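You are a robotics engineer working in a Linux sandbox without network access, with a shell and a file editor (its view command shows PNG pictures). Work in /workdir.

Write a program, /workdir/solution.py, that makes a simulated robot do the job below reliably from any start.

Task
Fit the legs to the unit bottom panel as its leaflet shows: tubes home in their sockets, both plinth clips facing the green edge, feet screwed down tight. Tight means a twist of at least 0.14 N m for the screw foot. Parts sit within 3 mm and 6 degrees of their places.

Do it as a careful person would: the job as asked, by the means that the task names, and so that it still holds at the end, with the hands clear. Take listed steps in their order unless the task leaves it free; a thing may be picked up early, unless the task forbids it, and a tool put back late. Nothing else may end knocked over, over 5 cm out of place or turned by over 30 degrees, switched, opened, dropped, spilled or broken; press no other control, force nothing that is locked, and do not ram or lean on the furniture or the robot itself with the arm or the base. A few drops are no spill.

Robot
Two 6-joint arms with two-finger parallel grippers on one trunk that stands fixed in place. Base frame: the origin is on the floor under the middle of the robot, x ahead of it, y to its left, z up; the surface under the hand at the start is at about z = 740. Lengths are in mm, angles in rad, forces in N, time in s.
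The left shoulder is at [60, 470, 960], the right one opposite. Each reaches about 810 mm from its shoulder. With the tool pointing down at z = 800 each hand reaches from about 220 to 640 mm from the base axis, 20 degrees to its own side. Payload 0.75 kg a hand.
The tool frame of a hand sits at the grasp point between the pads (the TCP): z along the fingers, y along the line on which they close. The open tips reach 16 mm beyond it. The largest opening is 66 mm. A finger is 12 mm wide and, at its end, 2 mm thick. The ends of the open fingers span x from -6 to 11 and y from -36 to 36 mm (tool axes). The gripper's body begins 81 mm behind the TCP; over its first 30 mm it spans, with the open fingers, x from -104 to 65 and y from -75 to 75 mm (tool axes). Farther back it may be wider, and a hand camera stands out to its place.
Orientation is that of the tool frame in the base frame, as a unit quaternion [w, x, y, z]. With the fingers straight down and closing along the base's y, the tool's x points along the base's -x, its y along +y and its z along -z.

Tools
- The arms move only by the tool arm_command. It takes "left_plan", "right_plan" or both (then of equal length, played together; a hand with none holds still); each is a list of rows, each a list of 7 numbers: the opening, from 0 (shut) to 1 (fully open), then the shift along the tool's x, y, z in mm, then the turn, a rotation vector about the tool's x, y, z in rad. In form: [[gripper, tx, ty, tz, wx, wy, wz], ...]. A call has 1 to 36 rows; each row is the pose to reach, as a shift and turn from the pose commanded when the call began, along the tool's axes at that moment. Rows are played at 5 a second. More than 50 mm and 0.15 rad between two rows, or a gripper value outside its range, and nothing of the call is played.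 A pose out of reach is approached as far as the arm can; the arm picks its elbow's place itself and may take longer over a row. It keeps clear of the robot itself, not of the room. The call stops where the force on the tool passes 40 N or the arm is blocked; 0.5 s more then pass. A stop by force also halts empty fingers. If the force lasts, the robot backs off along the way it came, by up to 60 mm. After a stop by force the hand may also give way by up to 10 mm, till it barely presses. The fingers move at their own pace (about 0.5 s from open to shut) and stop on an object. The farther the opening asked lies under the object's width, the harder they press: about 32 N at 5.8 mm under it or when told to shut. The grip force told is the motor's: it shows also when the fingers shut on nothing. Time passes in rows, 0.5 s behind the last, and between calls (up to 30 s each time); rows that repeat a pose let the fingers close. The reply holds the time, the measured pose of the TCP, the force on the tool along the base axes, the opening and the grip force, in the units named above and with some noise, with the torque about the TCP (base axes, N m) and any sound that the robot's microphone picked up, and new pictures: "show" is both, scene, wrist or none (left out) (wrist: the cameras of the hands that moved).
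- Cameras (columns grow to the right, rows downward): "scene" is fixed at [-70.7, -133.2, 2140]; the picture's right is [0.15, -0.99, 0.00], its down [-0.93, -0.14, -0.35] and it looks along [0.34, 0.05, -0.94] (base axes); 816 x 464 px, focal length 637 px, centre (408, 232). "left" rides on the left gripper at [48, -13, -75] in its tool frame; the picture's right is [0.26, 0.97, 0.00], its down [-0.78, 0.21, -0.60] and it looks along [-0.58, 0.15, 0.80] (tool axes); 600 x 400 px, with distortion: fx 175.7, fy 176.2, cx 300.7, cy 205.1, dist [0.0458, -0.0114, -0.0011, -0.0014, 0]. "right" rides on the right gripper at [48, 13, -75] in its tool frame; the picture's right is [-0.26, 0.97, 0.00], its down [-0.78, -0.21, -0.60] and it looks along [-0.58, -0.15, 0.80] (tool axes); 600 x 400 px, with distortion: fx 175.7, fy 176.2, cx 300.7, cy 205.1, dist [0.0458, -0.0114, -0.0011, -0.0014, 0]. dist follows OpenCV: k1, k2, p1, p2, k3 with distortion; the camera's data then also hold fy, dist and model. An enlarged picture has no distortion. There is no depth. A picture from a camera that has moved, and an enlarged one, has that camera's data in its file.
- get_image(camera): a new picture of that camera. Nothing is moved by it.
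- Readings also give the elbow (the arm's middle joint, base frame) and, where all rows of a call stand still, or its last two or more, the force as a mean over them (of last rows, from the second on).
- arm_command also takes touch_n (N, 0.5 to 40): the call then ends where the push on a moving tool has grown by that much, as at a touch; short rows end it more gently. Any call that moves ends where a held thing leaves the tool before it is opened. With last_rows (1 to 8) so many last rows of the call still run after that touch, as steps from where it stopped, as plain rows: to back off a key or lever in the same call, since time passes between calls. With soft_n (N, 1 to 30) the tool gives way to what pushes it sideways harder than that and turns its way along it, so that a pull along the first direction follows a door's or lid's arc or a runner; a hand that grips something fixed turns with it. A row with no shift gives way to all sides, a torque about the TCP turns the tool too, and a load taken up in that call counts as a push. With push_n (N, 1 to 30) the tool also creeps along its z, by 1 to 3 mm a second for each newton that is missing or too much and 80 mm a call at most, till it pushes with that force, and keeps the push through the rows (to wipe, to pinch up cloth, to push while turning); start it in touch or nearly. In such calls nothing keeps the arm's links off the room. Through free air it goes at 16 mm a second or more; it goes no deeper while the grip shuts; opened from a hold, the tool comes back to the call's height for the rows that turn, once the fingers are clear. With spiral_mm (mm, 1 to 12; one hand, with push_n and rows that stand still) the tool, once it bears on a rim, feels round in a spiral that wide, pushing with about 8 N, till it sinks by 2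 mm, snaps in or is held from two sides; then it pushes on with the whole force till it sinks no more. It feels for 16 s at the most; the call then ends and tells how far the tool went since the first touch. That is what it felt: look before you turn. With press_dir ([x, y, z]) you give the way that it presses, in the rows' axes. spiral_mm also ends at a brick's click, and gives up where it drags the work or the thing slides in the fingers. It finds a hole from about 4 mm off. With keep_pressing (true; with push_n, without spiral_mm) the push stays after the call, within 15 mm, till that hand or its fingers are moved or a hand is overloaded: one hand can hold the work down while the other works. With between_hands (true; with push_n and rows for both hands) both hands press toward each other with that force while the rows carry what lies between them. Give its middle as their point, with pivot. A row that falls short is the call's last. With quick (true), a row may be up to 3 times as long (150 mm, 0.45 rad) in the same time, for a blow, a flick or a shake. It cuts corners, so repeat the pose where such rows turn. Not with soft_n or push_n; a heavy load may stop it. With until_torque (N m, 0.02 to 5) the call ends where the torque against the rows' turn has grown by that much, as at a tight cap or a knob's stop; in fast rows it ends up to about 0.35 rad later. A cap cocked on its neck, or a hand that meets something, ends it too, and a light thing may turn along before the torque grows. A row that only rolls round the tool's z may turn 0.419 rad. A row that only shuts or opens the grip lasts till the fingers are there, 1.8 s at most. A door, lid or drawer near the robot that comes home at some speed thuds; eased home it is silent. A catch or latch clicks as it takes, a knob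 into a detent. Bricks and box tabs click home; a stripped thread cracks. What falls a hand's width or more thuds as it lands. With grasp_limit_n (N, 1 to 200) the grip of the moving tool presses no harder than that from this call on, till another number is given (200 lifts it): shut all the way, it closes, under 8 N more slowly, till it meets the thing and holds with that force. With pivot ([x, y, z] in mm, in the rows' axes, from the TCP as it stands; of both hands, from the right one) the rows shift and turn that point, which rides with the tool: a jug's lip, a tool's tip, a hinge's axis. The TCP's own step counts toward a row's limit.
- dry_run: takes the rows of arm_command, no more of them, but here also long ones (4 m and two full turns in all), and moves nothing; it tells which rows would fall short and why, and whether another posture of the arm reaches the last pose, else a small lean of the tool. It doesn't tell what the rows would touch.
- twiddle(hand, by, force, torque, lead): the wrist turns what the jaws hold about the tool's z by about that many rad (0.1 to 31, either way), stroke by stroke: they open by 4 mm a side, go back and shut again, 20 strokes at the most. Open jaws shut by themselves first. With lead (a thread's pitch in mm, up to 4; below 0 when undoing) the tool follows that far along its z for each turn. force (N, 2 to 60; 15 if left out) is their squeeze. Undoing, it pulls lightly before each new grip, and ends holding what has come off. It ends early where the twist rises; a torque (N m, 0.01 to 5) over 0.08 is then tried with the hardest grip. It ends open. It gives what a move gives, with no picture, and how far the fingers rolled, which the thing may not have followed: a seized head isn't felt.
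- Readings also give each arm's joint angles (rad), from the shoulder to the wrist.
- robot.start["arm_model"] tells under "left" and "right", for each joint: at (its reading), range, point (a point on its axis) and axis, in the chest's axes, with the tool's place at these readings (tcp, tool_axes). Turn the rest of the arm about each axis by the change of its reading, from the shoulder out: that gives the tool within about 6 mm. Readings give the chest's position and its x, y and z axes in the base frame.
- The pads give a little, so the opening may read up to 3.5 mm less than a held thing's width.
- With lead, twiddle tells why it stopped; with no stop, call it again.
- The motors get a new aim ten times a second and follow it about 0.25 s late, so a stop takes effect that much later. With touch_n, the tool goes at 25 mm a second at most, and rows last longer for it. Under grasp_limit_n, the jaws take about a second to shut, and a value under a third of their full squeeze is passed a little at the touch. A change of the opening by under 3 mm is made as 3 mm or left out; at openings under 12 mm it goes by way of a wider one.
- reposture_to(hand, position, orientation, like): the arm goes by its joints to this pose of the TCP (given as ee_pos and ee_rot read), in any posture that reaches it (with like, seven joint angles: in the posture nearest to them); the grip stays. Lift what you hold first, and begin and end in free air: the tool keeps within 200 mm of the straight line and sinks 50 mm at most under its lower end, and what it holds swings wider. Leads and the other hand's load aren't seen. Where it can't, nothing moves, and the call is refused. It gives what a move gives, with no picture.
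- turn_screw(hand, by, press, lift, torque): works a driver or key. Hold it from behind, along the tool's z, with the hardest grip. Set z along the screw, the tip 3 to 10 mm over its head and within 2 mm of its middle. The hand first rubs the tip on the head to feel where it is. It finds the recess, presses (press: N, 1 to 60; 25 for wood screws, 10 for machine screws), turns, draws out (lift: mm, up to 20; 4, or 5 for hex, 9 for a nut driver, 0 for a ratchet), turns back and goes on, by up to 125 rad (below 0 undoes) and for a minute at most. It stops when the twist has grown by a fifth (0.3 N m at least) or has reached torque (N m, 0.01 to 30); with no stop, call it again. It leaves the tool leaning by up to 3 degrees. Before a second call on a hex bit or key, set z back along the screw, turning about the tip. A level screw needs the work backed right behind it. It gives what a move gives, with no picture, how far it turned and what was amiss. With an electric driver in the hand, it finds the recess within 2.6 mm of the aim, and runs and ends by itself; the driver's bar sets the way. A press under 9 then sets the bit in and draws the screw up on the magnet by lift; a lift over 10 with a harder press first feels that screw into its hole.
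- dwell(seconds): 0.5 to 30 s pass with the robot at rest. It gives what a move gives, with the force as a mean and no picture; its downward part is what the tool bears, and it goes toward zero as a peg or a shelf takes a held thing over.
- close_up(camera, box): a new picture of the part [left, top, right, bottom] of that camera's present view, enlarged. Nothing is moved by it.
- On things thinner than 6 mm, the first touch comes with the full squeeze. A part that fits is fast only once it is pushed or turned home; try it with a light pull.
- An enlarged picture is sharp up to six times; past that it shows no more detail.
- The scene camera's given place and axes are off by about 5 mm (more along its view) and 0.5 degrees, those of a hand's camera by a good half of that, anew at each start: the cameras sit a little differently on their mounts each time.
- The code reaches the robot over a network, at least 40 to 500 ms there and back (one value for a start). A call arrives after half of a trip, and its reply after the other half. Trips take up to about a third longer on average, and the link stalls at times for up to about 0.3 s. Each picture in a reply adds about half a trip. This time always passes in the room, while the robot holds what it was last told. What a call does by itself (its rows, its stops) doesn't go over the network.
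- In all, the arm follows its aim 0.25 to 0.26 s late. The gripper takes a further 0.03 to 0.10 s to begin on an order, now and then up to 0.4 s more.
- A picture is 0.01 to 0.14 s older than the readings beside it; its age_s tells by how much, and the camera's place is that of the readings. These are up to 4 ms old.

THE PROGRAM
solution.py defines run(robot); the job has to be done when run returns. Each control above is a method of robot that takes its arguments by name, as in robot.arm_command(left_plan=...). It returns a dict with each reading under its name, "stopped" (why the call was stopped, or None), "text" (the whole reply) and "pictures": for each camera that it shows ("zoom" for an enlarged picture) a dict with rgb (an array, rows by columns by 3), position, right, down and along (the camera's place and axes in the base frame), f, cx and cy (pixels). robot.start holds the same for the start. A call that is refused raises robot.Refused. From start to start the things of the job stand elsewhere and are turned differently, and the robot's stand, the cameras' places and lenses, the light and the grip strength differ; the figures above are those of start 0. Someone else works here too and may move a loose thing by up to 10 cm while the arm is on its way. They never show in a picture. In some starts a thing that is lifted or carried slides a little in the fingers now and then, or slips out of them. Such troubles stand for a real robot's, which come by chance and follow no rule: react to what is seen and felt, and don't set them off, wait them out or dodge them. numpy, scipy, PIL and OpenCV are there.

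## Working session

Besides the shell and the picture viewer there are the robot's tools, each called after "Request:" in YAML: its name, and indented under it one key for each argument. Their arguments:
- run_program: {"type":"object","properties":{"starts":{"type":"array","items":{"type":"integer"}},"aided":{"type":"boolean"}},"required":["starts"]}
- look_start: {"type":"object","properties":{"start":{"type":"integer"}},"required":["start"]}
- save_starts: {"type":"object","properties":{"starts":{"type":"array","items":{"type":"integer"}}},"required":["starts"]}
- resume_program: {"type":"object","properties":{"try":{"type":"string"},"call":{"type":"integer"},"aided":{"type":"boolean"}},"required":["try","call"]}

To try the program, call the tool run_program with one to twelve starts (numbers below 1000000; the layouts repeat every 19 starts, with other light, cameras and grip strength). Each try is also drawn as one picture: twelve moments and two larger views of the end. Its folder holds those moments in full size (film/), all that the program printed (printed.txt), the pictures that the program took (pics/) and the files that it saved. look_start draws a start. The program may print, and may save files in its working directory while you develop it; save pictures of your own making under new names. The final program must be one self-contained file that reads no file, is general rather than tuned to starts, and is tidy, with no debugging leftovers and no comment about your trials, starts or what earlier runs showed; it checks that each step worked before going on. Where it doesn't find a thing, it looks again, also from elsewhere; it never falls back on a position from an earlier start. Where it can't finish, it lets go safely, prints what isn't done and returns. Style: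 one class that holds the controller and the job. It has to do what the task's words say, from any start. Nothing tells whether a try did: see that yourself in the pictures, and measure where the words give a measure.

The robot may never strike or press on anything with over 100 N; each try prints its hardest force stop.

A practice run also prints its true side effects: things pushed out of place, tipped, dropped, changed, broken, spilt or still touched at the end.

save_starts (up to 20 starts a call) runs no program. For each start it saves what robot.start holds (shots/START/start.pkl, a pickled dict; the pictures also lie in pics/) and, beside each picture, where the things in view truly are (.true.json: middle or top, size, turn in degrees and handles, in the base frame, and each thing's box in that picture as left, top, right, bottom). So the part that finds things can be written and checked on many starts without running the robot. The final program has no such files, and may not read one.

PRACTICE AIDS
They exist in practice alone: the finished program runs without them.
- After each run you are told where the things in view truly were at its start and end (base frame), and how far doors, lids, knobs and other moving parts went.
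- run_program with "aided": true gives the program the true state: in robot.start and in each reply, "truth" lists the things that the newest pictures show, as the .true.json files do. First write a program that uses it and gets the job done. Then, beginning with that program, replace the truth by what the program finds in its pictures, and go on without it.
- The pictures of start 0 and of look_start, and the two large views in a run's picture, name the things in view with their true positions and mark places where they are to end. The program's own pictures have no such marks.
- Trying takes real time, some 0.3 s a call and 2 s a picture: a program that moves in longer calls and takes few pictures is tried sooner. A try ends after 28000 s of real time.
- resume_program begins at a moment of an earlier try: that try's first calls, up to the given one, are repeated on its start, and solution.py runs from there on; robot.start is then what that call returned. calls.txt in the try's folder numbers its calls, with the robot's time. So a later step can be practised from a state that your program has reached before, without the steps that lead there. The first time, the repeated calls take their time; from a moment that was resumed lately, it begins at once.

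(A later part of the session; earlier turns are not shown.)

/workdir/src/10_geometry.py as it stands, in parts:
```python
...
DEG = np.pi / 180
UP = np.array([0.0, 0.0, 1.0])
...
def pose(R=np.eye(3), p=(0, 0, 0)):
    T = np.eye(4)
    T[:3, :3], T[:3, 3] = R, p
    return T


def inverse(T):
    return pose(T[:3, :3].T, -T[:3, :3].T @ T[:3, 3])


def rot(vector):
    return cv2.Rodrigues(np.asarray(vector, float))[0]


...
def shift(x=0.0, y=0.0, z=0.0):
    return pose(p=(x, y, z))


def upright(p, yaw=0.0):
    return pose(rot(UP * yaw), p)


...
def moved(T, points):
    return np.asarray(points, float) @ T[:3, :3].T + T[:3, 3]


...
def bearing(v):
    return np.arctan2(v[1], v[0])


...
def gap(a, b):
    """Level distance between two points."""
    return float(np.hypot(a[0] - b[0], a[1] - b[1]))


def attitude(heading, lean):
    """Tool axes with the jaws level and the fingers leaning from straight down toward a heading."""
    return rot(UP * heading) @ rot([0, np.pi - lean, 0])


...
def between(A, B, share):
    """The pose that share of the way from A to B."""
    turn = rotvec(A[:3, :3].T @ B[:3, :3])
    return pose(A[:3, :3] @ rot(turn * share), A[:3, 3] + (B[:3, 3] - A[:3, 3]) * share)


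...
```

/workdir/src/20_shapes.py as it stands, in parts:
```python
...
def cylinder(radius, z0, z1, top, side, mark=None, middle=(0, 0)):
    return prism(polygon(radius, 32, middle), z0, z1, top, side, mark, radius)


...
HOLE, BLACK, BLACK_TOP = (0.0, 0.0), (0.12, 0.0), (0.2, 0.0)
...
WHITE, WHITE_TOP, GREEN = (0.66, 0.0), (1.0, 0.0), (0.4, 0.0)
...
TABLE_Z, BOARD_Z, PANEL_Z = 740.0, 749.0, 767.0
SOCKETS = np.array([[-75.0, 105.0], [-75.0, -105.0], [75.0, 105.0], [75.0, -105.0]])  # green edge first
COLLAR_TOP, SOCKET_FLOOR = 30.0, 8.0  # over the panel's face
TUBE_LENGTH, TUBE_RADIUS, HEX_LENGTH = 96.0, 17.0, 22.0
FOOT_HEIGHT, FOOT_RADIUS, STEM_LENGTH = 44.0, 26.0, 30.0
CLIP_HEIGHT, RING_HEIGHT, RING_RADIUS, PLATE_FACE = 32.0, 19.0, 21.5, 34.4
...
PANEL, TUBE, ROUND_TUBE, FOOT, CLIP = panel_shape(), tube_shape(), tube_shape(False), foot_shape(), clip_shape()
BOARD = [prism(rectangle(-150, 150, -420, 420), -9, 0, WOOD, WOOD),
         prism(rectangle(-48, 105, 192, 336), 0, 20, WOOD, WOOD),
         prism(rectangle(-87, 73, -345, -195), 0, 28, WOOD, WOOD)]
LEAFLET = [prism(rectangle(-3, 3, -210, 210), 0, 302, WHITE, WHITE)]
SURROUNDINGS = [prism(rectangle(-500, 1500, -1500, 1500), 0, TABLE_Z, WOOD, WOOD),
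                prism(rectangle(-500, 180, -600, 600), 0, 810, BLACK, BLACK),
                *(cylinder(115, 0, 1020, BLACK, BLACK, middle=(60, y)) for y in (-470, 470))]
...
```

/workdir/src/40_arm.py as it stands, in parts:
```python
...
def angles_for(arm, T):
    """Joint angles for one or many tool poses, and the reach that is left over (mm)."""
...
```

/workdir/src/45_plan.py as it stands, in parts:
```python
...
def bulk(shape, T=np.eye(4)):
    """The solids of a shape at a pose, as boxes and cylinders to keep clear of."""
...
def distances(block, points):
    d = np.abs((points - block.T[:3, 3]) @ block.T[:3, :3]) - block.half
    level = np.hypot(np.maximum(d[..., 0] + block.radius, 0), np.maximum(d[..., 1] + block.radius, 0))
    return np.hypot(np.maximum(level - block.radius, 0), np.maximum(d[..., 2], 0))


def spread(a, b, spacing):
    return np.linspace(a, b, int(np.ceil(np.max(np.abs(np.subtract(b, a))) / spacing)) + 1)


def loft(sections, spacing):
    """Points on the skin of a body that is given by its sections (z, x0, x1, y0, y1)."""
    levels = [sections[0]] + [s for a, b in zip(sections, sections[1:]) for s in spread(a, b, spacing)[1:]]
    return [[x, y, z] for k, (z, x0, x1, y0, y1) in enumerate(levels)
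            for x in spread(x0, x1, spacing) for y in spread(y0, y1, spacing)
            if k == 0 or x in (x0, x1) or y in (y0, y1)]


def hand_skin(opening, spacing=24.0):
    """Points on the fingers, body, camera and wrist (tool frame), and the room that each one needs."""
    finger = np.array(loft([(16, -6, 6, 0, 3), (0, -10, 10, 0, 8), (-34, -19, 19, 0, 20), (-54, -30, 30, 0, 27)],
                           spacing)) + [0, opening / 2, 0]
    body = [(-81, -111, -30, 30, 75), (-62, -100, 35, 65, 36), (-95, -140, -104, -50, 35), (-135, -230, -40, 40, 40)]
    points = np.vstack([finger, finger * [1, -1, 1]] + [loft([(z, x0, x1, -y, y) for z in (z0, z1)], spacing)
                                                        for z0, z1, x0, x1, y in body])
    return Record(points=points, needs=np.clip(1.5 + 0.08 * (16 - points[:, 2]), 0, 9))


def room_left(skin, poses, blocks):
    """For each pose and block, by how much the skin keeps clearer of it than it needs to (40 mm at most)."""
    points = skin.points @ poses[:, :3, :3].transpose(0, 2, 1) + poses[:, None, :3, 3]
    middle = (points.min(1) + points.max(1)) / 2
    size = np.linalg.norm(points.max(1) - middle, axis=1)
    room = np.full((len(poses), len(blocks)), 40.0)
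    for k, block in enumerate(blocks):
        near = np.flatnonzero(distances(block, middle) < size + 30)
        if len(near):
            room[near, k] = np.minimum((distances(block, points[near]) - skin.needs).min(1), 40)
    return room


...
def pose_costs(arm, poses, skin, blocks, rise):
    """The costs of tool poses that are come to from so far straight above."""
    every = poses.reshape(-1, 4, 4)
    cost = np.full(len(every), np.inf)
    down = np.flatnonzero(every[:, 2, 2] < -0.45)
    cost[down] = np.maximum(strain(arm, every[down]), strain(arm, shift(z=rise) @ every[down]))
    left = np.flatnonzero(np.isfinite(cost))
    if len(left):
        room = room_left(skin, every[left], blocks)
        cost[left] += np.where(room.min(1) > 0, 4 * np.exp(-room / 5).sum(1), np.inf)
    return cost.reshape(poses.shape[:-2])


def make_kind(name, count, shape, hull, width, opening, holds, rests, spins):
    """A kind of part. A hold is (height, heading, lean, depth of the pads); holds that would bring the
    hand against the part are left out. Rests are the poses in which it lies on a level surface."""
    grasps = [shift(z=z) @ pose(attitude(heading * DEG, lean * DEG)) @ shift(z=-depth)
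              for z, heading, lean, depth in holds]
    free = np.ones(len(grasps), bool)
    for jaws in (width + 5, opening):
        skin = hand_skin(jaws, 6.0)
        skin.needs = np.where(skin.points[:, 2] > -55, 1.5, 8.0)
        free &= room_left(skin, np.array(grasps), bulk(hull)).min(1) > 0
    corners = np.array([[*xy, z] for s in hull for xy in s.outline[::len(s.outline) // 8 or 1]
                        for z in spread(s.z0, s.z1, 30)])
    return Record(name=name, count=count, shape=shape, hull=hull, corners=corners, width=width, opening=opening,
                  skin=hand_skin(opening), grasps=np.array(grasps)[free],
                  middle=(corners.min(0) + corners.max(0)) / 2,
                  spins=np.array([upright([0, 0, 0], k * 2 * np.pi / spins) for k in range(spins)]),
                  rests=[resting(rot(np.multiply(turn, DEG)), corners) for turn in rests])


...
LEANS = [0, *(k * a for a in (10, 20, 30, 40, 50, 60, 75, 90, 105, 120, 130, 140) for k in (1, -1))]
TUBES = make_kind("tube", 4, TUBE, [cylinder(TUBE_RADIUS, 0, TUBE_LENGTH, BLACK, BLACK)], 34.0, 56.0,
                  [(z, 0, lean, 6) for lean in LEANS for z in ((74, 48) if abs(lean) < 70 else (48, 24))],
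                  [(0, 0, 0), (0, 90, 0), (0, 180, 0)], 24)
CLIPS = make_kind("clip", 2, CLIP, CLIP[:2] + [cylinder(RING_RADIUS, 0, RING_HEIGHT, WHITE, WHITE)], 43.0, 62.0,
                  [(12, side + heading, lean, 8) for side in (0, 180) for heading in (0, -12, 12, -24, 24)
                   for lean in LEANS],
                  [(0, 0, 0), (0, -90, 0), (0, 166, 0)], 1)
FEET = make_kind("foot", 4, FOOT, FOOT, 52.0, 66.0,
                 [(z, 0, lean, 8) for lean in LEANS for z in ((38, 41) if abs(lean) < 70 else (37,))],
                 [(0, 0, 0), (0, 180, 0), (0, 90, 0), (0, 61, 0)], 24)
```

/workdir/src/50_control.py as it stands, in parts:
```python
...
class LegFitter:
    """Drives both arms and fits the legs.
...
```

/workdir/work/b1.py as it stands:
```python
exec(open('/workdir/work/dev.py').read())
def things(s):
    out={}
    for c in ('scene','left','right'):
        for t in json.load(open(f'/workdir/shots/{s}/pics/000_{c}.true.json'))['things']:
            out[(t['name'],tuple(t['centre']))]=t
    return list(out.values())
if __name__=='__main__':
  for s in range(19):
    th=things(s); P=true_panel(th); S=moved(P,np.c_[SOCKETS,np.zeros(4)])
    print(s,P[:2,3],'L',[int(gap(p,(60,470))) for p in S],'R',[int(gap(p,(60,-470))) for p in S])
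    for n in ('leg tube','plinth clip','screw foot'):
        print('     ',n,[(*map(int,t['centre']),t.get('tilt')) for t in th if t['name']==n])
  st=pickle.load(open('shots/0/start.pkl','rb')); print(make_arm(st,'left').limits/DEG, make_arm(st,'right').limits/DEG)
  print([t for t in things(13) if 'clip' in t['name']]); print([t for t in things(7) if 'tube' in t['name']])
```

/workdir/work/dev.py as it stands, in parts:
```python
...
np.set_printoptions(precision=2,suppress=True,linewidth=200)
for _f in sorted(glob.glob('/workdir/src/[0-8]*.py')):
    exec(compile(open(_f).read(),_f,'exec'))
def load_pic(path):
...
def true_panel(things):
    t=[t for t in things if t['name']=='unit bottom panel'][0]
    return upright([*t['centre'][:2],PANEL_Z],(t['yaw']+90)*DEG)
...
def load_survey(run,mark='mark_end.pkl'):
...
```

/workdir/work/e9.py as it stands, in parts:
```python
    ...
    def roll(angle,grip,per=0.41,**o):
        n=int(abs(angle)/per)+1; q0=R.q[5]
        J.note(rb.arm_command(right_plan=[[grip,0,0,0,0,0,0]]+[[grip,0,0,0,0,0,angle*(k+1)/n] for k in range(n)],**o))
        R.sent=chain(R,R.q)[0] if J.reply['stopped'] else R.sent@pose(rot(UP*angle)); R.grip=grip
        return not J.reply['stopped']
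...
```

```bash
cd /workdir; python3 - <<'E'
p='/workdir/src/45_plan.py'; s=open(p).read()
s=s.replace("def spread(a, b, spacing):","def spaced(a, b, spacing):").replace("spread(","spaced(")
s=s.replace('''    down = np.flatnonzero(every[:, 2, 2] < -0.45)
''','''    down = np.flatnonzero((every[:, 2, 2] < -0.45) & (np.abs(every[:, 2, 1]) < 0.3))
''')
s=s.replace('''    points = skin.points @ poses[:, :3, :3].transpose(0, 2, 1) + poses[:, None, :3, 3]
    middle = (points.min(1) + points.max(1)) / 2
    size = np.linalg.norm(points.max(1) - middle, axis=1)
    room = np.full((len(poses), len(blocks)), 40.0)
    for k, block in enumerate(blocks):
        near = np.flatnonzero(distances(block, middle) < size + 30)
        if len(near):
            room[near, k] = np.minimum((distances(block, points[near]) - skin.needs).min(1), 40)
    return room
''','''    room = np.full((len(poses), len(blocks)), 30.0)
    for patch in skin:
        middles = poses[:, :3, :3] @ patch.middle + poses[:, :3, 3]
        for k, block in enumerate(blocks):
            near = np.flatnonzero(distances(block, middles) < patch.size + room[:, k])
            if len(near):
                points = patch.points @ poses[near, :3, :3].transpose(0, 2, 1) + poses[near, None, :3, 3]
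                room[near, k] = np.minimum(room[near, k], (distances(block, points) - patch.needs).min(1))
    return room
''').replace("(40 mm at most)","(30 mm at most)")
s=s.replace('''    points = np.vstack([finger, finger * [1, -1, 1]] + [loft([(z, x0, x1, -y, y) for z in (z0, z1)], spacing)
                                                        for z0, z1, x0, x1, y in body])
    return Record(points=points, needs=np.clip(1.5 + 0.08 * (16 - points[:, 2]), 0, 9))
''','''    pieces = [finger, finger * [1, -1, 1]] + [np.array(loft([(z, x0, x1, -y, y) for z in (z0, z1)], spacing))
                                              for z0, z1, x0, x1, y in body]
    return [patch_of(points, np.clip(1.5 + 0.08 * (16 - points[:, 2]), 0, 9)) for points in pieces]
''')
s=s.replace('''def hand_skin(''','''def patch_of(points, needs):
    middle = (points.min(0) + points.max(0)) / 2
    return Record(points=points, needs=needs, middle=middle,
                  size=(np.linalg.norm(points - middle, axis=1) + needs).max())


def hand_skin(''')
s=s.replace('''        skin = hand_skin(jaws, 6.0)
        skin.needs = np.where(skin.points[:, 2] > -55, 1.5, 8.0)
''','''        skin = [patch_of(patch.points, 1.5 if k < 2 else 8.0) for k, patch in enumerate(hand_skin(jaws, 6.0))]
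''')
open(p,'w').write(s)
E
cat > src/60_route.py <<'E'

    # ------------------------------------------------------------ planning

    def where(self, part):
        """A part's pose. That of a part on a socket is kept relative to the panel."""
        return part.T if part.socket is None else self.panel @ part.T

    def seat(self, kind, socket):
        """The pose, relative to the panel, in which a part comes to rest on a socket."""
        height = {"tube": SOCKET_FLOOR, "clip": COLLAR_TOP, "foot": THREAD_START}[kind.name]
        return shift(*SOCKETS[socket], height)

    def obstacles(self, without=None):
        blocks = bulk(SURROUNDINGS) + bulk(BOARD, self.board) + bulk(PANEL, self.panel) + bulk(LEAFLET, self.leaflet)
        return blocks + [b for part in self.parts if part is not without for b in bulk(part.kind.hull, self.where(part))]

    def hold_costs(self, kind, places, blocks, rise=30.0):
        """Costs by place, arm, grasp and spin about the part's axis."""
        poses = np.array(places)[:, None, None] @ kind.spins @ kind.grasps[:, None]
        return np.stack([pose_costs(arm, poses, kind.skin, blocks, rise) for arm in self.arms], 1)

    def socket_costs(self, kind, socket):
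        """Costs by arm and grasp of fitting a part. A hexagon may need any of 60 degrees of spin."""
        seat = self.panel @ self.seat(kind, socket)
        costs = self.hold_costs(kind, [seat], self.obstacles(), kind.stroke + 20)[0]
        if kind is TUBES:
            costs = np.max([np.roll(costs, k, 2) for k in range(5)], 0)
            sight = np.arctan2(kind.grasps[:, 0, 2], -kind.grasps[:, 2, 2])
            costs += np.where((sight > 0) & (kind.grasps[:, 2, 3] > 60), np.exp(3 - sight / (7 * DEG)), np.inf)[:, None]
        return costs.min(2)

    def spare_places(self, kind, rests):
        """Free places on the panel and the board where a part can be put down in between."""
        spots = [self.panel @ shift(x, y) for x in (-90, -45, 0, 45, 90) for y in (-35, 0, 35)]
        spots += [self.board @ shift(x, k * y) for x in (-110, -40, 30, 100) for y in (210, 290, 370) for k in (-1, 1)]
        blocks, places = self.obstacles(), []
        for spot in spots:
            higher = [b for b in blocks if b.T[2, 3] + b.half[2] > spot[2, 3] + 3]
            for rest in rests:
                round_about = len(kind.spins) > 1 and abs(rest[2, 2]) > 0.99
                turned = np.array([spot @ upright([0, 0, 0], k * 20 * DEG) @ rest for k in range(1 if round_about else 18)])
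                places += list(turned[room_left([patch_of(kind.corners, 12.0)], turned, higher).min(1) > 0])
        return places

    def plan_move(self, kind, socket):
        """The first move on the cheapest way of any loose part to a socket. Where no hand can do it in one
        go, the part is put down and taken anew; a free tube serves as a stand for a foot."""
        loose = [part for part in self.parts if part.kind is kind and not part.done]
        taking = np.array([self.hold_costs(kind, [self.where(part)], self.obstacles(part))[0].min(2) for part in loose])
        fitting = self.socket_costs(kind, socket)
        stands = [k for k in range(4) if kind is FEET and k != socket and not self.part_on(k, FEET)]
        stops = [Record(socket=k, T=None, costs=self.socket_costs(kind, k)) for k in stands]
        for rests in ([], kind.rests[:1], kind.rests[1:2]):
            places = self.spare_places(kind, rests)
            if places:
                costs = self.hold_costs(kind, places, self.obstacles()).min(3) + (3 if kind is FEET else 0)
                stops += [Record(socket=None, T=T, costs=c) for T, c in zip(places, costs)]
            options = np.array([fitting] + [stop.costs for stop in stops])
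            onward = np.r_[0, np.full(len(stops), np.inf)]
            for _ in range(3):
                best = (options + onward[:, None, None]).min(0)
                onward[1:] = (options[1:] + best).min((1, 2)) + MOVE_COST
            total = taking[:, None] + options + onward[:, None, None]
            if total.min() < (1.5 if not rests else 4) * MOVE_COST:
                break
        if not np.isfinite(total.min()):
            return None
        which, stop, arm, grasp = np.unravel_index(total.argmin(), total.shape)
        return Record(part=loose[which], arm=self.arms[arm], grasp=kind.grasps[grasp], cost=total.min(),
                      socket=stops[stop - 1].socket if stop else socket, T=stops[stop - 1].T if stop else None)

    def part_on(self, socket, kind):
        return next((part for part in self.parts if part.socket == socket and part.kind is kind), None)
E
python3 - <<'E'
p='/workdir/src/45_plan.py'; s=open(p).read()
s=s.replace("def make_kind(name, count, shape, hull, width, opening, holds, rests, spins):","def make_kind(name, count, shape, hull, width, opening, stroke, holds, rests, spins):")
s=s.replace("skin=hand_skin(opening), grasps","stroke=stroke, skin=hand_skin(opening), grasps")
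s=s.replace("34.0, 56.0,","34.0, 56.0, 22.0,").replace("43.0, 62.0,","43.0, 62.0, 74.0,").replace("52.0, 66.0,","52.0, 66.0, 14.0,")
s=s.replace("LEANS =","MOVE_COST = 14.0\nLEANS =")
open(p,'w').write(s)
p='/workdir/src/20_shapes.py'; s=open(p).read()
s=s.replace("TUBE_LENGTH, TUBE_RADIUS","THREAD_START, THREAD_END, PITCH = 90.0, 78.0, 3.0  # where a foot's stem ends, over the panel's face\nTUBE_LENGTH, TUBE_RADIUS",1)
open(p,'w').write(s)
E
python3 - <<'E'
import glob
p='/workdir/work/dev.py'; s=open(p).read()
s=s.replace("""for _f in sorted(glob.glob('/workdir/src/[0-8]*.py')):
    exec(compile(open(_f).read(),_f,'exec'))""","""_src=''.join(open(_f).read() for _f in sorted(glob.glob('/workdir/src/[0-8]*.py')))
open('/tmp/all_src.py','w').write(_src)
exec(compile(_src,'/tmp/all_src.py','exec'))""")
open(p,'w').write(s)
E
cat > work/c1.py <<'E'
exec(open('/workdir/work/b1.py').read().split("if __name__")[0])
def world(s):
    st=pickle.load(open(f'/workdir/shots/{s}/start.pkl','rb'))
    J=LegFitter(Record(start=st)); th=things(s)
    if s==3: th.append(dict(name='leg tube',centre=[540,330,797],yaw=0,tilt=0))
    J.panel=true_panel(th); J.parts=[]
    for t in th:
        c=np.array(t['centre']); y=(t['yaw']+90)*DEG
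        if 'board' in t['name']: J.board=upright([*c[:2],BOARD_Z],y)
        if 'leaflet' in t['name']: J.leaflet=upright([*c[:2],TABLE_Z],y)@shift(-96.5)@pose(rot([0,28.7*DEG,0]))
        if t['name']=='leg tube':
            T=upright(c-[0,0,48],y) if t['tilt']<45 else upright([*c[:2],740])@TUBES.rests[1]
            J.parts.append(Record(kind=TUBES,T=T,socket=None,done=False))
        if t['name']=='plinth clip':
            T=upright(c-[0,0,16],y)@shift(8) if t['tilt']<45 else upright([*c[:2],740],4*DEG)@CLIPS.rests[1]
            J.parts.append(Record(kind=CLIPS,T=T,socket=None,done=False))
        if t['name']=='screw foot': J.parts.append(Record(kind=FEET,T=upright(c-[0,0,22]),socket=None,done=False))
    return J
if __name__=='__main__':
  for s in map(int,sys.argv[1:]):
    J=world(s); out=[]; t0=time.time()
    for kind,socks,a in ((TUBES,range(4),0),(CLIPS,range(2),0),(FEET,range(4),1)):
        for k in sorted(socks,key=lambda k:-gap(moved(J.panel,[*SOCKETS[k],0]),J.arms[a].shoulder)):
            txt=kind.name[0]+str(k)+':'
            for n in range(5):
                m=J.plan_move(kind,k)
                if m is None: txt+='FAIL'; break
                g=m.grasp; l=np.degrees(np.arctan2(g[:3,2]@np.cross(g[:3,1],UP),-g[2,2]))
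                txt+='%s%d'%(m.arm.name[0].upper(),round(l))+('[%d]'%m.cost if n==0 else '')
                m.part.socket=m.socket; m.part.T=m.T if m.socket is None else J.seat(kind,m.socket)
                if m.socket==k:
                    m.part.done=True
                    if kind is FEET: m.part.T=shift(z=-12)@m.part.T
                    break
                txt+='>n%d>'%m.socket if m.socket is not None else '>(%d,%d%s)>'%(*moved(inverse(J.panel),moved(m.T,kind.middle))[:2].round(),'' if m.T[2,2]>.9 else ' ly')
            out.append(txt)
    print(s,'%.0fs'%(time.time()-t0),' '.join(out),flush=True)
E
python3 work/c1.py 0 7
```

```text
0 4s t3:L10[18]>(-90,35)>R20 t1:L40[6] t2:L20[3] t0:L20[3] c1:L0[31]>(-90,0)>R0 c0:FAIL f2:R-50[9] f0:R30[3] f3:R10[2] f1:R-10[1]Traceback (most recent call last):
  File "/workdir/work/c1.py", line 21, in <module>
    J=world(s); out=[]; t0=time.time()
  File "/workdir/work/c1.py", line 8, in world
    c=np.array(t['centre']); y=(t['yaw']+90)*DEG
                                ~^^^^^^^
KeyError: 'yaw'
```

```bash
cd /workdir; sed -i "s/y=(t\['yaw'\]+90)\*DEG/y=(t.get('yaw',0)+90)*DEG/" work/c1.py; python3 - <<'E'
exec(open('/workdir/work/c1.py').read().split("if __name__=='__main__':\n  for s in map")[0])
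J=world(0)
for k,p in enumerate([p for p in J.parts if p.kind is TUBES]): p.socket=k; p.T=J.seat(TUBES,k); p.done=True
def name(g): 
    y=g[:3,1]; return (round(np.degrees(np.arctan2(-y[0],y[1]))),round(np.degrees(np.arctan2(g[:3,2]@np.cross(y,UP),-g[2,2]))))
def show(c): print([(a,name(CLIPS.grasps[g]),round(c[a,g],1)) for a,g in zip(*np.nonzero(np.isfinite(c)))][:40])
show(J.socket_costs(CLIPS,0)); show(J.socket_costs(CLIPS,1))
for p in J.parts:
    if p.kind is CLIPS: print(p.T[:3,3],bearing(p.T[:3,0])/DEG); show(J.hold_costs(CLIPS,[p.T],J.obstacles(p))[0].min(2))
E
```

```text
[(np.int64(0), (0, 0), np.float64(2.2)), (np.int64(0), (0, 10), np.float64(2.7)), (np.int64(0), (0, -10), np.float64(2.9)), (np.int64(0), (0, 20), np.float64(3.0)), (np.int64(0), (0, 30), np.float64(3.8)), (np.int64(0), (-12, 0), np.float64(2.1)), (np.int64(0), (-12, 10), np.float64(2.7)), (np.int64(0), (-12, -10), np.float64(3.0)), (np.int64(0), (-12, 20), np.float64(3.1)), (np.int64(0), (12, 0), np.float64(2.3)), (np.int64(0), (12, 10), np.float64(2.8)), (np.int64(0), (12, -10), np.float64(2.9)), (np.int64(0), (12, 20), np.float64(3.0)), (np.int64(0), (-24, 0), np.float64(2.1)), (np.int64(0), (-24, 10), np.float64(2.7)), (np.int64(0), (-24, -10), np.float64(2.9)), (np.int64(0), (-24, -20), np.float64(7.6)), (np.int64(0), (-24, -30), np.float64(11.7)), (np.int64(0), (24, 0), np.float64(2.3)), (np.int64(0), (24, 10), np.float64(2.9)), (np.int64(0), (24, -10), np.float64(2.9)), (np.int64(0), (24, -20), np.float64(6.7)), (np.int64(0), (24, -30), np.float64(7.2)), (np.int64(0), (24, -40), np.float64(8.6)), (np.int64(0), (180, 0), np.float64(2.8)), (np.int64(0), (180, 10), np.float64(3.4)), (np.int64(0), (180, -10), np.float64(3.2)), (np.int64(0), (180, 20), np.float64(3.9)), (np.int64(0), (180,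 -20), np.float64(3.3)), (np.int64(0), (180, 30), np.float64(5.5)), (np.int64(0), (180, -30), np.float64(3.8)), (np.int64(0), (180, 40), np.float64(8.9)), (np.int64(0), (168, 0), np.float64(2.9)), (np.int64(0), (168, 10), np.float64(3.6)), (np.int64(0), (168, -10), np.float64(3.4)), (np.int64(0), (168, 20), np.float64(4.3)), (np.int64(0), (168, -20), np.float64(3.6)), (np.int64(0), (168, 30), np.float64(7.3)), (np.int64(0), (-168, 0), np.float64(2.7)), (np.int64(0), (-168, 10), np.float64(3.3))]
[(np.int64(1), (0, 0), np.float64(2.2)), (np.int64(1), (0, 10), np.float64(2.8)), (np.int64(1), (0, -10), np.float64(2.7)), (np.int64(1), (0, 20), np.float64(3.1)), (np.int64(1), (0, 30), np.float64(4.0)), (np.int64(1), (-12, 0), np.float64(2.2)), (np.int64(1), (-12, 10), np.float64(2.8)), (np.int64(1), (-12, -10), np.float64(2.8)), (np.int64(1), (-12, 20), np.float64(3.1)), (np.int64(1), (12, 0), np.float64(2.1)), (np.int64(1), (12, 10), np.float64(2.8)), (np.int64(1), (12, -10), np.float64(2.8)), (np.int64(1), (12, 20), np.float64(3.3)), (np.int64(1), (-24, 0), np.float64(2.3)), (np.int64(1), (-24, 10), np.float64(2.9)), (np.int64(1), (-24, -10), np.float64(2.8)), (np.int64(1), (-24, -20), np.float64(6.6)), (np.int64(1), (-24, -30), np.float64(7.0)), (np.int64(1), (-24, -40), np.float64(8.2)), (np.int64(1), (24, 0), np.float64(2.1)), (np.int64(1), (24, 10), np.float64(2.8)), (np.int64(1), (24, -10), np.float64(2.7)), (np.int64(1), (24, -20), np.float64(6.6)), (np.int64(1), (24, -30), np.float64(8.0)), (np.int64(1), (180, 0), np.float64(2.8)), (np.int64(1), (180, 10), np.float64(3.4)), (np.int64(1), (180, -10), np.float64(3.3)), (np.int64(1), (180, 20), np.float64(3.6)), (np.int64(1), (180, -20), np.float64(3.5)), (np.int64(1), (180, 30), np.float64(4.5)), (np.int64(1), (180, -30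), np.float64(3.9)), (np.int64(1), (180, 40), np.float64(6.5)), (np.int64(1), (168, 0), np.float64(2.7)), (np.int64(1), (168, 10), np.float64(3.2)), (np.int64(1), (168, -10), np.float64(3.1)), (np.int64(1), (168, 20), np.float64(3.4)), (np.int64(1), (168, -20), np.float64(3.2)), (np.int64(1), (168, 30), np.float64(4.6)), (np.int64(1), (168, 40), np.float64(7.6)), (np.int64(1), (-168, 0), np.float64(3.0))]
[334.81 303.61 749.  ] -52.99999999999999
[(np.int64(0), (0, 10), np.float64(9.9)), (np.int64(0), (12, 0), np.float64(5.4)), (np.int64(0), (12, 10), np.float64(7.9)), (np.int64(0), (12, -10), np.float64(6.1)), (np.int64(0), (12, -20), np.float64(7.7)), (np.int64(0), (12, -30), np.float64(11.6)), (np.int64(0), (24, 0), np.float64(5.0)), (np.int64(0), (24, 10), np.float64(7.6)), (np.int64(0), (24, -10), np.float64(6.2)), (np.int64(0), (24, -20), np.float64(8.8)), (np.int64(0), (180, -10), np.float64(10.9)), (np.int64(0), (-168, -10), np.float64(10.0))]
[335.38 210.75 749.  ] -65.0
[]
```

```bash
cd /workdir; cat > src/45_plan.py <<'E'


# ---------------------------------------------------------------- room for the hand, and ways to hold a part

def bulk(shape, T=np.eye(4)):
    """The solids of a shape at a pose, as boxes and cylinders to keep clear of."""
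    blocks = []
    for s in shape:
        low, high = np.r_[s.outline.min(0), s.z0], np.r_[s.outline.max(0), s.z1]
        blocks.append(Record(T=T @ shift(*(low + high) / 2), half=(high - low) / 2, radius=s.radius or 0.0))
    return blocks


def distances(block, points):
    d = np.abs((points - block.T[:3, 3]) @ block.T[:3, :3]) - block.half
    level = np.hypot(np.maximum(d[..., 0] + block.radius, 0), np.maximum(d[..., 1] + block.radius, 0))
    return np.hypot(np.maximum(level - block.radius, 0), np.maximum(d[..., 2], 0))


def spaced(a, b, spacing):
    return np.linspace(a, b, int(np.ceil(np.max(np.abs(np.subtract(b, a))) / spacing)) + 1)


def loft(sections, spacing):
    """Points on the skin of a body that is given by its sections (z, x0, x1, y0, y1)."""
    levels = [sections[0]] + [s for a, b in zip(sections, sections[1:]) for s in spaced(a, b, spacing)[1:]]
    return np.array([[x, y, z] for k, (z, x0, x1, y0, y1) in enumerate(levels)
                     for x in spaced(x0, x1, spacing) for y in spaced(y0, y1, spacing)
                     if k == 0 or x in (x0, x1) or y in (y0, y1)])


def patch_of(points, needs, side=0):
    """Points that need so much room; those of a finger move to their side with the opening."""
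    middle = (points.min(0) + points.max(0)) / 2
    return Record(points=points, needs=needs, side=side, middle=middle,
                  size=(np.linalg.norm(points - middle, axis=1) + needs).max())


def hand_skin(spacing, growth):
    """The fingers, rail, camera, bracket and wrist. The room needed grows with the distance from the tips."""
    finger = loft([(16, -6, 6, 0, 3), (0, -10, 10, 0, 8), (-34, -19, 19, 0, 20), (-54, -30, 30, 0, 27)], spacing / 2)
    body = [(-81, -111, -30, 30, 75), (-62, -100, 35, 65, 36), (-95, -140, -104, -50, 35), (-135, -230, -40, 40, 40)]
    return ([patch_of(finger * [1, side, 1], 1.5 + growth * (16 - finger[:, 2]), side) for side in (-1, 1)]
            + [patch_of(loft([(z, x0, x1, -y, y) for z in (z0, z1)], spacing), 9.0) for z0, z1, x0, x1, y in body])


HAND = hand_skin(24.0, 0.07)


def room_left(skin, poses, blocks, opening=66.0):
    """For each pose and block, by how much the skin keeps clearer of it than it needs to (30 mm at most)."""
    room = np.full((len(poses), len(blocks)), 30.0)
    for patch in skin:
        origins = poses[:, :3, 3] + poses[:, :3, 1] * np.reshape(opening, (-1, 1)) * patch.side / 2
        middles = poses[:, :3, :3] @ patch.middle + origins
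        for k, block in enumerate(blocks):
            near = np.flatnonzero(distances(block, middles) < patch.size + room[:, k])
            if len(near):
                points = patch.points @ poses[near, :3, :3].transpose(0, 2, 1) + origins[near, None]
                room[near, k] = np.minimum(room[near, k], (distances(block, points) - patch.needs).min(1))
    return room


def strain(arm, poses):
    """A cost for how awkward each tool pose is for the arm; infinite where it is out of the question."""
    q, reach = angles_for(arm, poses)
    spare = np.minimum(q - arm.limits[:, 0], arm.limits[:, 1] - q).min(-1)
    lean = np.arccos(np.clip(-poses[..., 2, 2], -1, 1))
    possible = (reach > 15) & (spare > 6 * DEG) & (q[..., 4] > 16 * DEG) & (np.abs(q[..., 3]) < 125 * DEG)
    cost = (4 * np.exp(-np.maximum(reach - 15, 0) / 20) + 4 * np.exp((16 * DEG - q[..., 4]) / (10 * DEG))
            + 3 * np.exp(-np.maximum(spare, 0) / (10 * DEG)) + 3 * (lean / (45 * DEG)) ** 2
            + 0.15 * (q[..., 3] ** 2 + q[..., 5] ** 2))
    return np.where(possible & (lean < 62 * DEG), cost, np.inf)


def pose_costs(arm, poses, opening, blocks, rise):
    """The costs of tool poses with level jaws that are come to from so far straight above."""
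    every, opening = poses.reshape(-1, 4, 4), np.broadcast_to(opening, poses.shape[:-2]).ravel()
    cost = np.full(len(every), np.inf)
    down = np.flatnonzero((every[:, 2, 2] < -0.45) & (np.abs(every[:, 2, 1]) < 0.3))
    cost[down] = np.maximum(strain(arm, every[down]), strain(arm, shift(z=rise) @ every[down]))
    left = np.flatnonzero(np.isfinite(cost))
    if len(left):
        room = room_left(HAND, every[left], blocks, opening[left])
        cost[left] += np.where(room.min(1) > 0, 4 * np.exp(-room / 5).sum(1), np.inf)
    return cost.reshape(poses.shape[:-2])


def hold(at, heading, lean, depth, width, opening):
    """A grasp (the tool's pose in the part's frame) with the pads' middle so far short of a point."""
    return Record(T=shift(*at) @ pose(attitude(heading * DEG, lean * DEG)) @ shift(z=-depth), lean=lean * DEG,
                  width=width, opening=opening)


def resting(R, corners):
    """The pose with these axes in which a part lies on z = 0 with its middle over the origin."""
    middle = R @ (corners.min(0) + corners.max(0)) / 2
    return pose(R, [-middle[0], -middle[1], -(corners @ R[2]).min()])


def make_kind(name, count, shape, hull, seat, stroke, spins, rests, holds):
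    """A kind of part: it is fitted by a stroke down to a seat over the panel's face, looks alike at so many
    spins about its axis, and may lie about in the given turns. Holds that would touch it elsewhere are left out."""
    grasps, skin = np.array([h.T for h in holds]), hand_skin(6.0, 0.0)
    room = [room_left(skin, grasps, bulk(hull), jaws).min(1)
            for jaws in ([h.width + 5 for h in holds], [h.opening for h in holds])]
    holds = [h for h, free in zip(holds, np.min(room, 0) > 0) if free]
    corners = np.array([[*xy, z] for s in hull for xy in s.outline[::len(s.outline) // 8 or 1]
                        for z in spaced(s.z0, s.z1, 30)])
    return Record(name=name, count=count, shape=shape, hull=hull, seat=seat, stroke=stroke, corners=corners,
                  middle=(corners.min(0) + corners.max(0)) / 2, holds=holds, grasps=np.array([h.T for h in holds]),
                  openings=np.array([h.opening for h in holds]),
                  spins=np.array([upright([0, 0, 0], k * 2 * np.pi / spins) for k in range(spins)]),
                  rests=[resting(rot(np.multiply(turn, DEG)), corners) for turn in rests])


MOVE_COST = 14.0
LEANS = [0, *(k * a for a in (10, 20, 30, 40, 50, 60, 75, 90, 105, 120, 130, 140) for k in (1, -1))]
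TUBES = make_kind("tube", 4, TUBE, [cylinder(TUBE_RADIUS, 0, TUBE_LENGTH, BLACK, BLACK)], SOCKET_FLOOR, 22.0, 24,
                  [(0, 0, 0), (0, 90, 0), (0, 180, 0)],
                  [hold((0, 0, z), 0, lean, 6, 34.0, 52.0) for lean in LEANS
                   for z in ((74, 48) if abs(lean) < 70 else (48, 24))])
CLIPS = make_kind("clip", 2, CLIP, CLIP[:2] + [cylinder(RING_RADIUS, 0, RING_HEIGHT, WHITE, WHITE)], COLLAR_TOP, 74.0, 1,
                  [(0, 0, 0), (0, -90, 0), (0, 166, 0)],
                  [hold((0, 0, 13), side + heading, lean, 8, 43.0, 56.0) for side in (0, 180)
                   for heading in (0, -12, 12, -24, 24) for lean in LEANS]
                  + [hold((1.65 - PLATE_FACE, 0, 28), heading, lean, 10, 3.3, 18.0) for heading in (90, -90)
                     for lean in LEANS[:7]])
FEET = make_kind("foot", 4, FOOT, FOOT, THREAD_START, 14.0, 24,
                 [(0, 0, 0), (0, 180, 0), (0, 90, 0), (0, 61, 0)],
                 [hold((0, 0, z), 0, lean, 8, 52.0, 66.0) for lean in LEANS
                  for z in ((39, 42) if abs(lean) < 70 else (37,))])
E
python3 - <<'E'
p='/workdir/src/60_route.py'; s=open(p).read()
a=s.index("    def seat("); b=s.index("    def obstacles(")
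s=s[:a]+s[b:]
s=s.replace("pose_costs(arm, poses, kind.skin, blocks, rise)","pose_costs(arm, poses, kind.openings[:, None], blocks, rise)")
s=s.replace("self.panel @ self.seat(kind, socket)","self.panel @ shift(*SOCKETS[socket], kind.seat)")
s=s.replace('''            sight = np.arctan2(kind.grasps[:, 0, 2], -kind.grasps[:, 2, 2])
            costs += np.where((sight > 0) & (kind.grasps[:, 2, 3] > 60), np.exp(3 - sight / (7 * DEG)), np.inf)[:, None]
''','''            costs += [[np.exp(3 - h.lean / (7 * DEG)) if h.lean > 0 and h.T[2, 3] > 60 else np.inf] for h in kind.holds]
''')
s=s.replace("grasp=kind.grasps[grasp]","hold=kind.holds[grasp]")
s=s.replace("def hold_costs(self, kind, places, blocks, rise=30.0)","def hold_costs(self, kind, places, blocks, rise=30.0)")
open(p,'w').write(s)
p='/workdir/work/c1.py'; s=open(p).read()
s=s.replace("g=m.grasp; l=np.degrees(np.arctan2(g[:3,2]@np.cross(g[:3,1],UP),-g[2,2]))","l=m.hold.lean/DEG").replace("J.seat(kind,m.socket)","shift(*SOCKETS[m.socket],kind.seat)").replace("+('[%d]'","+('p' if m.hold.width<5 else '')+('[%d]'")
open(p,'w').write(s)
E
(python3 work/c1.py 0 1 2 3 4 5 6 7 8 9 > /tmp/o1 2>&1 & python3 work/c1.py 10 11 12 13 14 15 16 17 18 > /tmp/o2 2>&1; wait); cat /tmp/o1 /tmp/o2
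```

```text
0 3s t3:L0[19]>(-90,35)>R20 t1:L40[8] t2:L20[4] t0:L20[4] c1:L10p[23]>(-90,0)>R0 c0:L0[7] f2:R40[10] f0:R30[4] f3:R10[2] f1:R-10[1]
1 3s t3:L20[4] t1:L20[4] t2:L20[4] t0:L105[31]>(-90,0 ly)>L50 c1:L0[6] c0:L-10[9] f2:L10[2] f0:R20[18]>n1>L0 f3:R30[6] f1:R20[3]
2 1s t3:L30[5] t1:L20[4] t2:L20[4] t0:L20[4] c1:L0[6] c0:L0[9] f2:L20[7] f0:R20[18]>n1>L10 f3:R40[7] f1:R20[3]
3 3s t3:L0[19]>(-90,35)>R20 t1:L30[6] t2:L20[4] t0:L20[4] c1:L10p[23]>(-90,0)>R0 c0:L0[7] f2:R50[12] f0:R30[5] f3:R10[2] f1:R0[2]
Traceback (most recent call last):
  File "/workdir/work/c1.py", line 26, in <module>
    m=J.plan_move(kind,k)
  File "/tmp/all_src.py", line 881, in plan_move
    taking = np.array([self.hold_costs(kind, [self.where(part)], self.obstacles(part))[0].min(2) for part in loose])
                                                                 ~~~~~~~~~~~~~~^^^^^^
  File "/tmp/all_src.py", line 847, in obstacles
    blocks = bulk(SURROUNDINGS) + bulk(BOARD, self.board) + bulk(PANEL, self.panel) + bulk(LEAFLET, self.leaflet)
                                                                                                    ^^^^^^^^^^^^
AttributeError: 'LegFitter' object has no attribute 'leaflet'
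10 3s t3:R40[11] t1:L50[14] t2:L40[8] t0:L20[3] c1:L10p[27]>(-90,0)>R0 c0:L0[9] f2:R50[13] f0:R30[5] f3:R20[3] f1:R0[1]
Traceback (most recent call last):
  File "/workdir/work/c1.py", line 26, in <module>
    m=J.plan_move(kind,k)
  File "/tmp/all_src.py", line 881, in plan_move
    taking = np.array([self.hold_costs(kind, [self.where(part)], self.obstacles(part))[0].min(2) for part in loose])
                                                                 ~~~~~~~~~~~~~~^^^^^^
  File "/tmp/all_src.py", line 847, in obstacles
    blocks = bulk(SURROUNDINGS) + bulk(BOARD, self.board) + bulk(PANEL, self.panel) + bulk(LEAFLET, self.leaflet)
                                                                                                    ^^^^^^^^^^^^
AttributeError: 'LegFitter' object has no attribute 'leaflet'
```

```bash
cd /workdir; python3 - <<'E'
p='/workdir/work/c1.py'; s=open(p).read()
s=s.replace("    return J\n","    if not hasattr(J,'leaflet'): J.leaflet=J.board@shift(170,0,-9)@pose(rot([0,28.7*DEG,0])); print('no leaflet')\n    return J\n")
open(p,'w').write(s)
E
(python3 work/c1.py 4 5 6 7 8 9 11 > /tmp/o1 2>&1 & python3 work/c1.py 12 13 14 15 16 17 18 > /tmp/o2 2>&1; wait); cat /tmp/o1 /tmp/o2
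```

```text
no leaflet
4 4s t0:L40[10] t2:L20[4] t1:L20[3] t3:L20[4] c0:L0p[24]>(0,0)>R10 c1:L0[8] f1:R50[12] f3:R30[6] f0:R10[2] f2:R0[2]
5 5s t3:L30[6] t1:L20[4] t2:L30[8] t0:FAIL c1:L10[10] c0:L-10p[1] f2:R50[12] f0:R30[6] f3:R-10[2] f1:R0[2]
no leaflet
6 4s t3:L0[22]>(-90,35)>R30 t1:L30[8] t2:L30[5] t0:L20[4] c1:L10p[27]>(-90,0)>R10 c0:L0[6] f2:R10[22]>n1>L30 f0:R40[10] f3:R30[6] f1:R20[3]
no leaflet
7 7s t3:L0[22]>(-90,35)>R30 t1:L30[6] t2:FAIL t0:FAIL c1:L10p[27]>(-90,0)>R10 c0:L0p[1] f2:R10[21]>n1>L30 f0:R40[10] f3:R30[5] f1:R10[2]
8 5s t3:L0[19]>(-90,35)>R20 t1:L30[6] t2:L20[4] t0:L105[35]>(-45,35 ly)>L50 c1:L0p[24]>(-90,0)>R0 c0:L0[7] f2:R50[14] f0:R30[6] f3:R20[3] f1:R0[1]
no leaflet
9 5s t3:L10[21]>(-90,35)>R30 t1:L40[8] t2:L30[5] t0:FAIL c1:L10p[25]>(-90,0)>R10 c0:L0p[1] f2:R10[22]>n1>L30 f0:R40[8] f3:R-30[5] f1:R10[2]
no leaflet
11 3s t3:L10[21]>(-90,35)>R20 t1:L50[13] t2:L30[8] t0:L20[4] c1:L10p[27]>(-90,0)>R0 c0:L0[7] f2:R60[17] f0:R30[6] f3:R20[3] f1:R0[1]
12 5s t3:R30[6] t1:R60[20] t2:L20[4] t0:FAIL c1:L10p[22]>(-90,35)>R0 c0:L-10p[2] f2:R30[7] f0:R20[4] f3:R0[2] f1:R0[2]
13 3s t3:L30[5] t1:L20[4] t2:L20[4] t0:L20[5] c1:L0[10] c0:L50[41]>(-120,370)>L-10 f2:L20[7] f0:R50[14] f3:R30[4] f1:R-10[2]
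14 2s t1:L30[5] t3:L20[4] t0:L20[4] t2:L20[4] c1:L20[15] c0:L0[8] f3:R0[16]>n0>L10 f2:R30[5] f1:R30[5] f0:R0[1]
no leaflet
15 1s t3:L40[10] t1:L20[4] t2:L20[3] t0:L20[4] c1:L-20[9] c0:L0[6] f2:R20[19]>n1>L20 f0:R60[18] f3:R40[9] f1:R20[4]
no leaflet
16 1s t3:L50[13] t1:L20[5] t2:L20[4] t0:L20[4] c1:L-20[11] c0:L0[6] f2:L40[9] f0:R60[18] f3:R40[8] f1:R10[3]
17 3s t3:L0[23]>(-90,35)>R40 t1:L30[6] t2:L20[4] t0:L20[4] c1:L0p[28]>(-90,0)>R20 c0:L0[7] f2:R10[21]>n1>L30 f0:R-50[12] f3:R30[6] f1:R10[2]
18 1s t3:L0[24]>(-90,-35)>R40 t1:L20[4] t2:L20[3] t0:L20[4] c1:L20[11] c0:L0[12] f2:L40[16] f0:R60[19] f3:R40[9] f1:R20[4]
```

```bash
cd /workdir; python3 - <<'E'
exec(open('/workdir/work/b1.py').read().split("if __name__")[0])
out={}
for s in range(19):
    th=things(s)
    if s<12:
        J,views,truth,D=load_survey(f'runs/014_start{s+19}')
        for t in truth:
            if not any(t['name']==o['name'] and gap(t['centre'],o['centre'])<8 for o in th): th.append(t); print(s,'+',t['name'],t['centre'])
    out[s]=th
    print(s,[(t['name'][:14],t['centre'][:2],t.get('yaw')) for t in th if t['name'] not in('leg tube','plinth clip','screw foot','unit bottom panel')])
pickle.dump(out,open('work/truths.pkl','wb'))
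E
```

```text
0 + brown mailer right inner wall [403.0, 709.0, 741.0]
0 + brown mailer right wall top [403.0, 742.0, 741.0]
0 + brown mailer right front ear [317.0, 785.0, 741.0]
0 + brown mailer right outer wall [403.0, 776.0, 741.0]
0 + brown mailer right back ear [489.0, 785.0, 741.0]
0 + wax tin [530.0, 635.0, 749.0]
0 + yellow carton [565.0, 715.0, 749.0]
0 [('unit legs kit ', [415.0, -23.0], -90.0), ('unit legs leaf', [682.0, 87.0], -90.0), ('brown mailer r', [403.0, 709.0], None), ('brown mailer r', [403.0, 742.0], None), ('brown mailer r', [317.0, 785.0], None), ('brown mailer r', [403.0, 776.0], None), ('brown mailer r', [489.0, 785.0], None), ('wax tin', [530.0, 635.0], -90.0), ('yellow carton', [565.0, 715.0], -84.0)]
1 + wax tin [480.0, 785.0, 749.0]
1 [('unit legs kit ', [395.0, 145.0], -90.0), ('unit legs leaf', [664.0, 178.0], -92.0), ('wax tin', [480.0, 785.0], -90.0)]
2 + wax tin [530.0, 785.0, 749.0]
2 [('unit legs kit ', [414.0, 142.0], -90.0), ('unit legs leaf', [702.0, 185.0], -96.0), ('wax tin', [530.0, 785.0], -90.0)]
3 + leg tube [550.0, 374.0, 797.0]
3 + brown mailer right inner wall [403.0, 709.0, 741.0]
3 + brown mailer right wall top [403.0, 742.0, 741.0]
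3 + wax tin [530.0, 635.0, 749.0]
3 + brown mailer right front ear [317.0, 785.0, 741.0]
3 + brown mailer right outer wall [403.0, 776.0, 741.0]
3 [('unit legs kit ', [421.0, -5.0], -91.0), ('unit legs leaf', [699.0, 7.0], -90.0), ('brown mailer r', [403.0, 709.0], None), ('brown mailer r', [403.0, 742.0], None), ('wax tin', [530.0, 635.0], -90.0), ('brown mailer r', [317.0, 785.0], None), ('brown mailer r', [403.0, 776.0], None)]
4 + unit legs leaflet [693.0, -49.0, 873.0]
4 + wax tin [480.0, 685.0, 749.0]
4 + brown mailer right inner wall [353.0, 759.0, 741.0]
4 + brown mailer right wall top [353.0, 792.0, 741.0]
4 + brown mailer right outer wall [353.0, 826.0, 741.0]
4 + brown mailer right front ear [267.0, 835.0, 741.0]
4 [('unit legs kit ', [380.0, 51.0], -91.0), ('unit legs leaf', [693.0, -49.0], -101.0), ('wax tin', [480.0, 685.0], -90.0), ('brown mailer r', [353.0, 759.0], None), ('brown mailer r', [353.0, 792.0], None), ('brown mailer r', [353.0, 826.0], None), ('brown mailer r', [267.0, 835.0], None)]
5 + wax tin [430.0, 685.0, 749.0]
5 + brown mailer right inner wall [303.0, 759.0, 741.0]
5 + brown mailer right wall top [303.0, 792.0, 741.0]
5 + yellow carton [465.0, 765.0, 749.0]
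5 + brown mailer right outer wall [303.0, 826.0, 741.0]
5 [('unit legs kit ', [345.0, 45.0], -90.0), ('unit legs leaf', [641.0, 58.0], -88.0), ('wax tin', [430.0, 685.0], -90.0), ('brown mailer r', [303.0, 759.0], None), ('brown mailer r', [303.0, 792.0], None), ('yellow carton', [465.0, 765.0], -84.0), ('brown mailer r', [303.0, 826.0], None)]
6 + brown mailer right inner wall [453.0, 759.0, 741.0]
6 + brown mailer right wall top [453.0, 792.0, 741.0]
6 + wax tin [580.0, 685.0, 749.0]
6 + brown mailer right front ear [367.0, 835.0, 741.0]
6 + unit legs leaflet [786.0, 54.0, 873.0]
6 [('unit legs kit ', [489.0, 26.0], -90.0), ('brown mailer r', [453.0, 759.0], None), ('brown mailer r', [453.0, 792.0], None), ('wax tin', [580.0, 685.0], -90.0), ('brown mailer r', [367.0, 835.0], None), ('unit legs leaf', [786.0, 54.0], -96.0)]
7 + unit legs leaflet [789.0, -13.0, 873.0]
7 + wax tin [580.0, 685.0, 749.0]
7 [('brown mailer r', [367.0, 835.0], None), ('brown mailer r', [453.0, 759.0], None), ('brown mailer r', [453.0, 792.0], None), ('brown mailer r', [453.0, 826.0], None), ('unit legs kit ', [483.0, 32.0], -91.0), ('unit legs leaf', [789.0, -13.0], -98.0), ('wax tin', [580.0, 685.0], -90.0)]
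8 + brown mailer right inner wall [403.0, 709.0, 741.0]
8 + brown mailer right wall top [403.0, 742.0, 741.0]
8 + wax tin [530.0, 635.0, 749.0]
8 + brown mailer right front ear [317.0, 785.0, 741.0]
8 + brown mailer right outer wall [403.0, 776.0, 741.0]
8 [('unit legs kit ', [430.0, 6.0], -89.0), ('unit legs leaf', [733.0, -45.0], -86.0), ('brown mailer r', [403.0, 709.0], None), ('brown mailer r', [403.0, 742.0], None), ('wax tin', [530.0, 635.0], -90.0), ('brown mailer r', [317.0, 785.0], None), ('brown mailer r', [403.0, 776.0], None)]
9 + brown mailer right inner wall [453.0, 759.0, 741.0]
9 + brown mailer right wall top [453.0, 792.0, 741.0]
9 + wax tin [580.0, 685.0, 749.0]
9 + brown mailer right front ear [367.0, 835.0, 741.0]
9 + unit legs leaflet [775.0, -66.0, 873.0]
9 [('unit legs kit ', [481.0, 17.0], -89.0), ('brown mailer r', [453.0, 759.0], None), ('brown mailer r', [453.0, 792.0], None), ('wax tin', [580.0, 685.0], -90.0), ('brown mailer r', [367.0, 835.0], None), ('unit legs leaf', [775.0, -66.0], -90.0)]
10 + brown mailer right inner wall [453.0, 659.0, 741.0]
10 + brown mailer right front ear [367.0, 735.0, 741.0]
10 + brown mailer right wall top [453.0, 692.0, 741.0]
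10 + brown mailer right outer wall [453.0, 726.0, 741.0]
10 + wax tin [580.0, 585.0, 749.0]
10 [('unit legs kit ', [487.0, -43.0], -91.0), ('unit legs leaf', [775.0, -131.0], -86.0), ('brown mailer r', [453.0, 659.0], None), ('brown mailer r', [367.0, 735.0], None), ('brown mailer r', [453.0, 692.0], None), ('brown mailer r', [453.0, 726.0], None), ('wax tin', [580.0, 585.0], -90.0)]
11 + brown mailer right inner wall [453.0, 659.0, 741.0]
11 + brown mailer right front ear [367.0, 735.0, 741.0]
11 + brown mailer right wall top [453.0, 692.0, 741.0]
11 + brown mailer right outer wall [453.0, 726.0, 741.0]
11 + wax tin [580.0, 585.0, 749.0]
11 + unit legs leaflet [788.0, 6.0, 873.0]
11 [('unit legs kit ', [490.0, -36.0], -91.0), ('brown mailer r', [453.0, 659.0], None), ('brown mailer r', [367.0, 735.0], None), ('brown mailer r', [453.0, 692.0], None), ('brown mailer r', [453.0, 726.0], None), ('wax tin', [580.0, 585.0], -90.0), ('unit legs leaf', [788.0, 6.0], -86.0)]
12 [('unit legs kit ', [395.0, -55.0], -90.0), ('unit legs leaf', [696.0, -2.0], -87.0)]
13 [('unit legs kit ', [387.0, 113.0], -91.0), ('unit legs leaf', [679.0, 32.0], -90.0)]
14 [('unit legs kit ', [372.0, 85.0], -88.0), ('unit legs leaf', [666.0, 189.0], -89.0)]
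15 [('unit legs kit ', [474.0, 99.0], -89.0)]
16 [('unit legs kit ', [483.0, 84.0], -91.0)]
17 [('unit legs kit ', [485.0, 48.0], -89.0), ('unit legs leaf', [799.0, -20.0], -103.0)]
18 [('unit legs kit ', [477.0, 98.0], -91.0), ('unit legs leaf', [761.0, -40.0], -92.0), ('wax tin', [580.0, 685.0], -90.0)]
```

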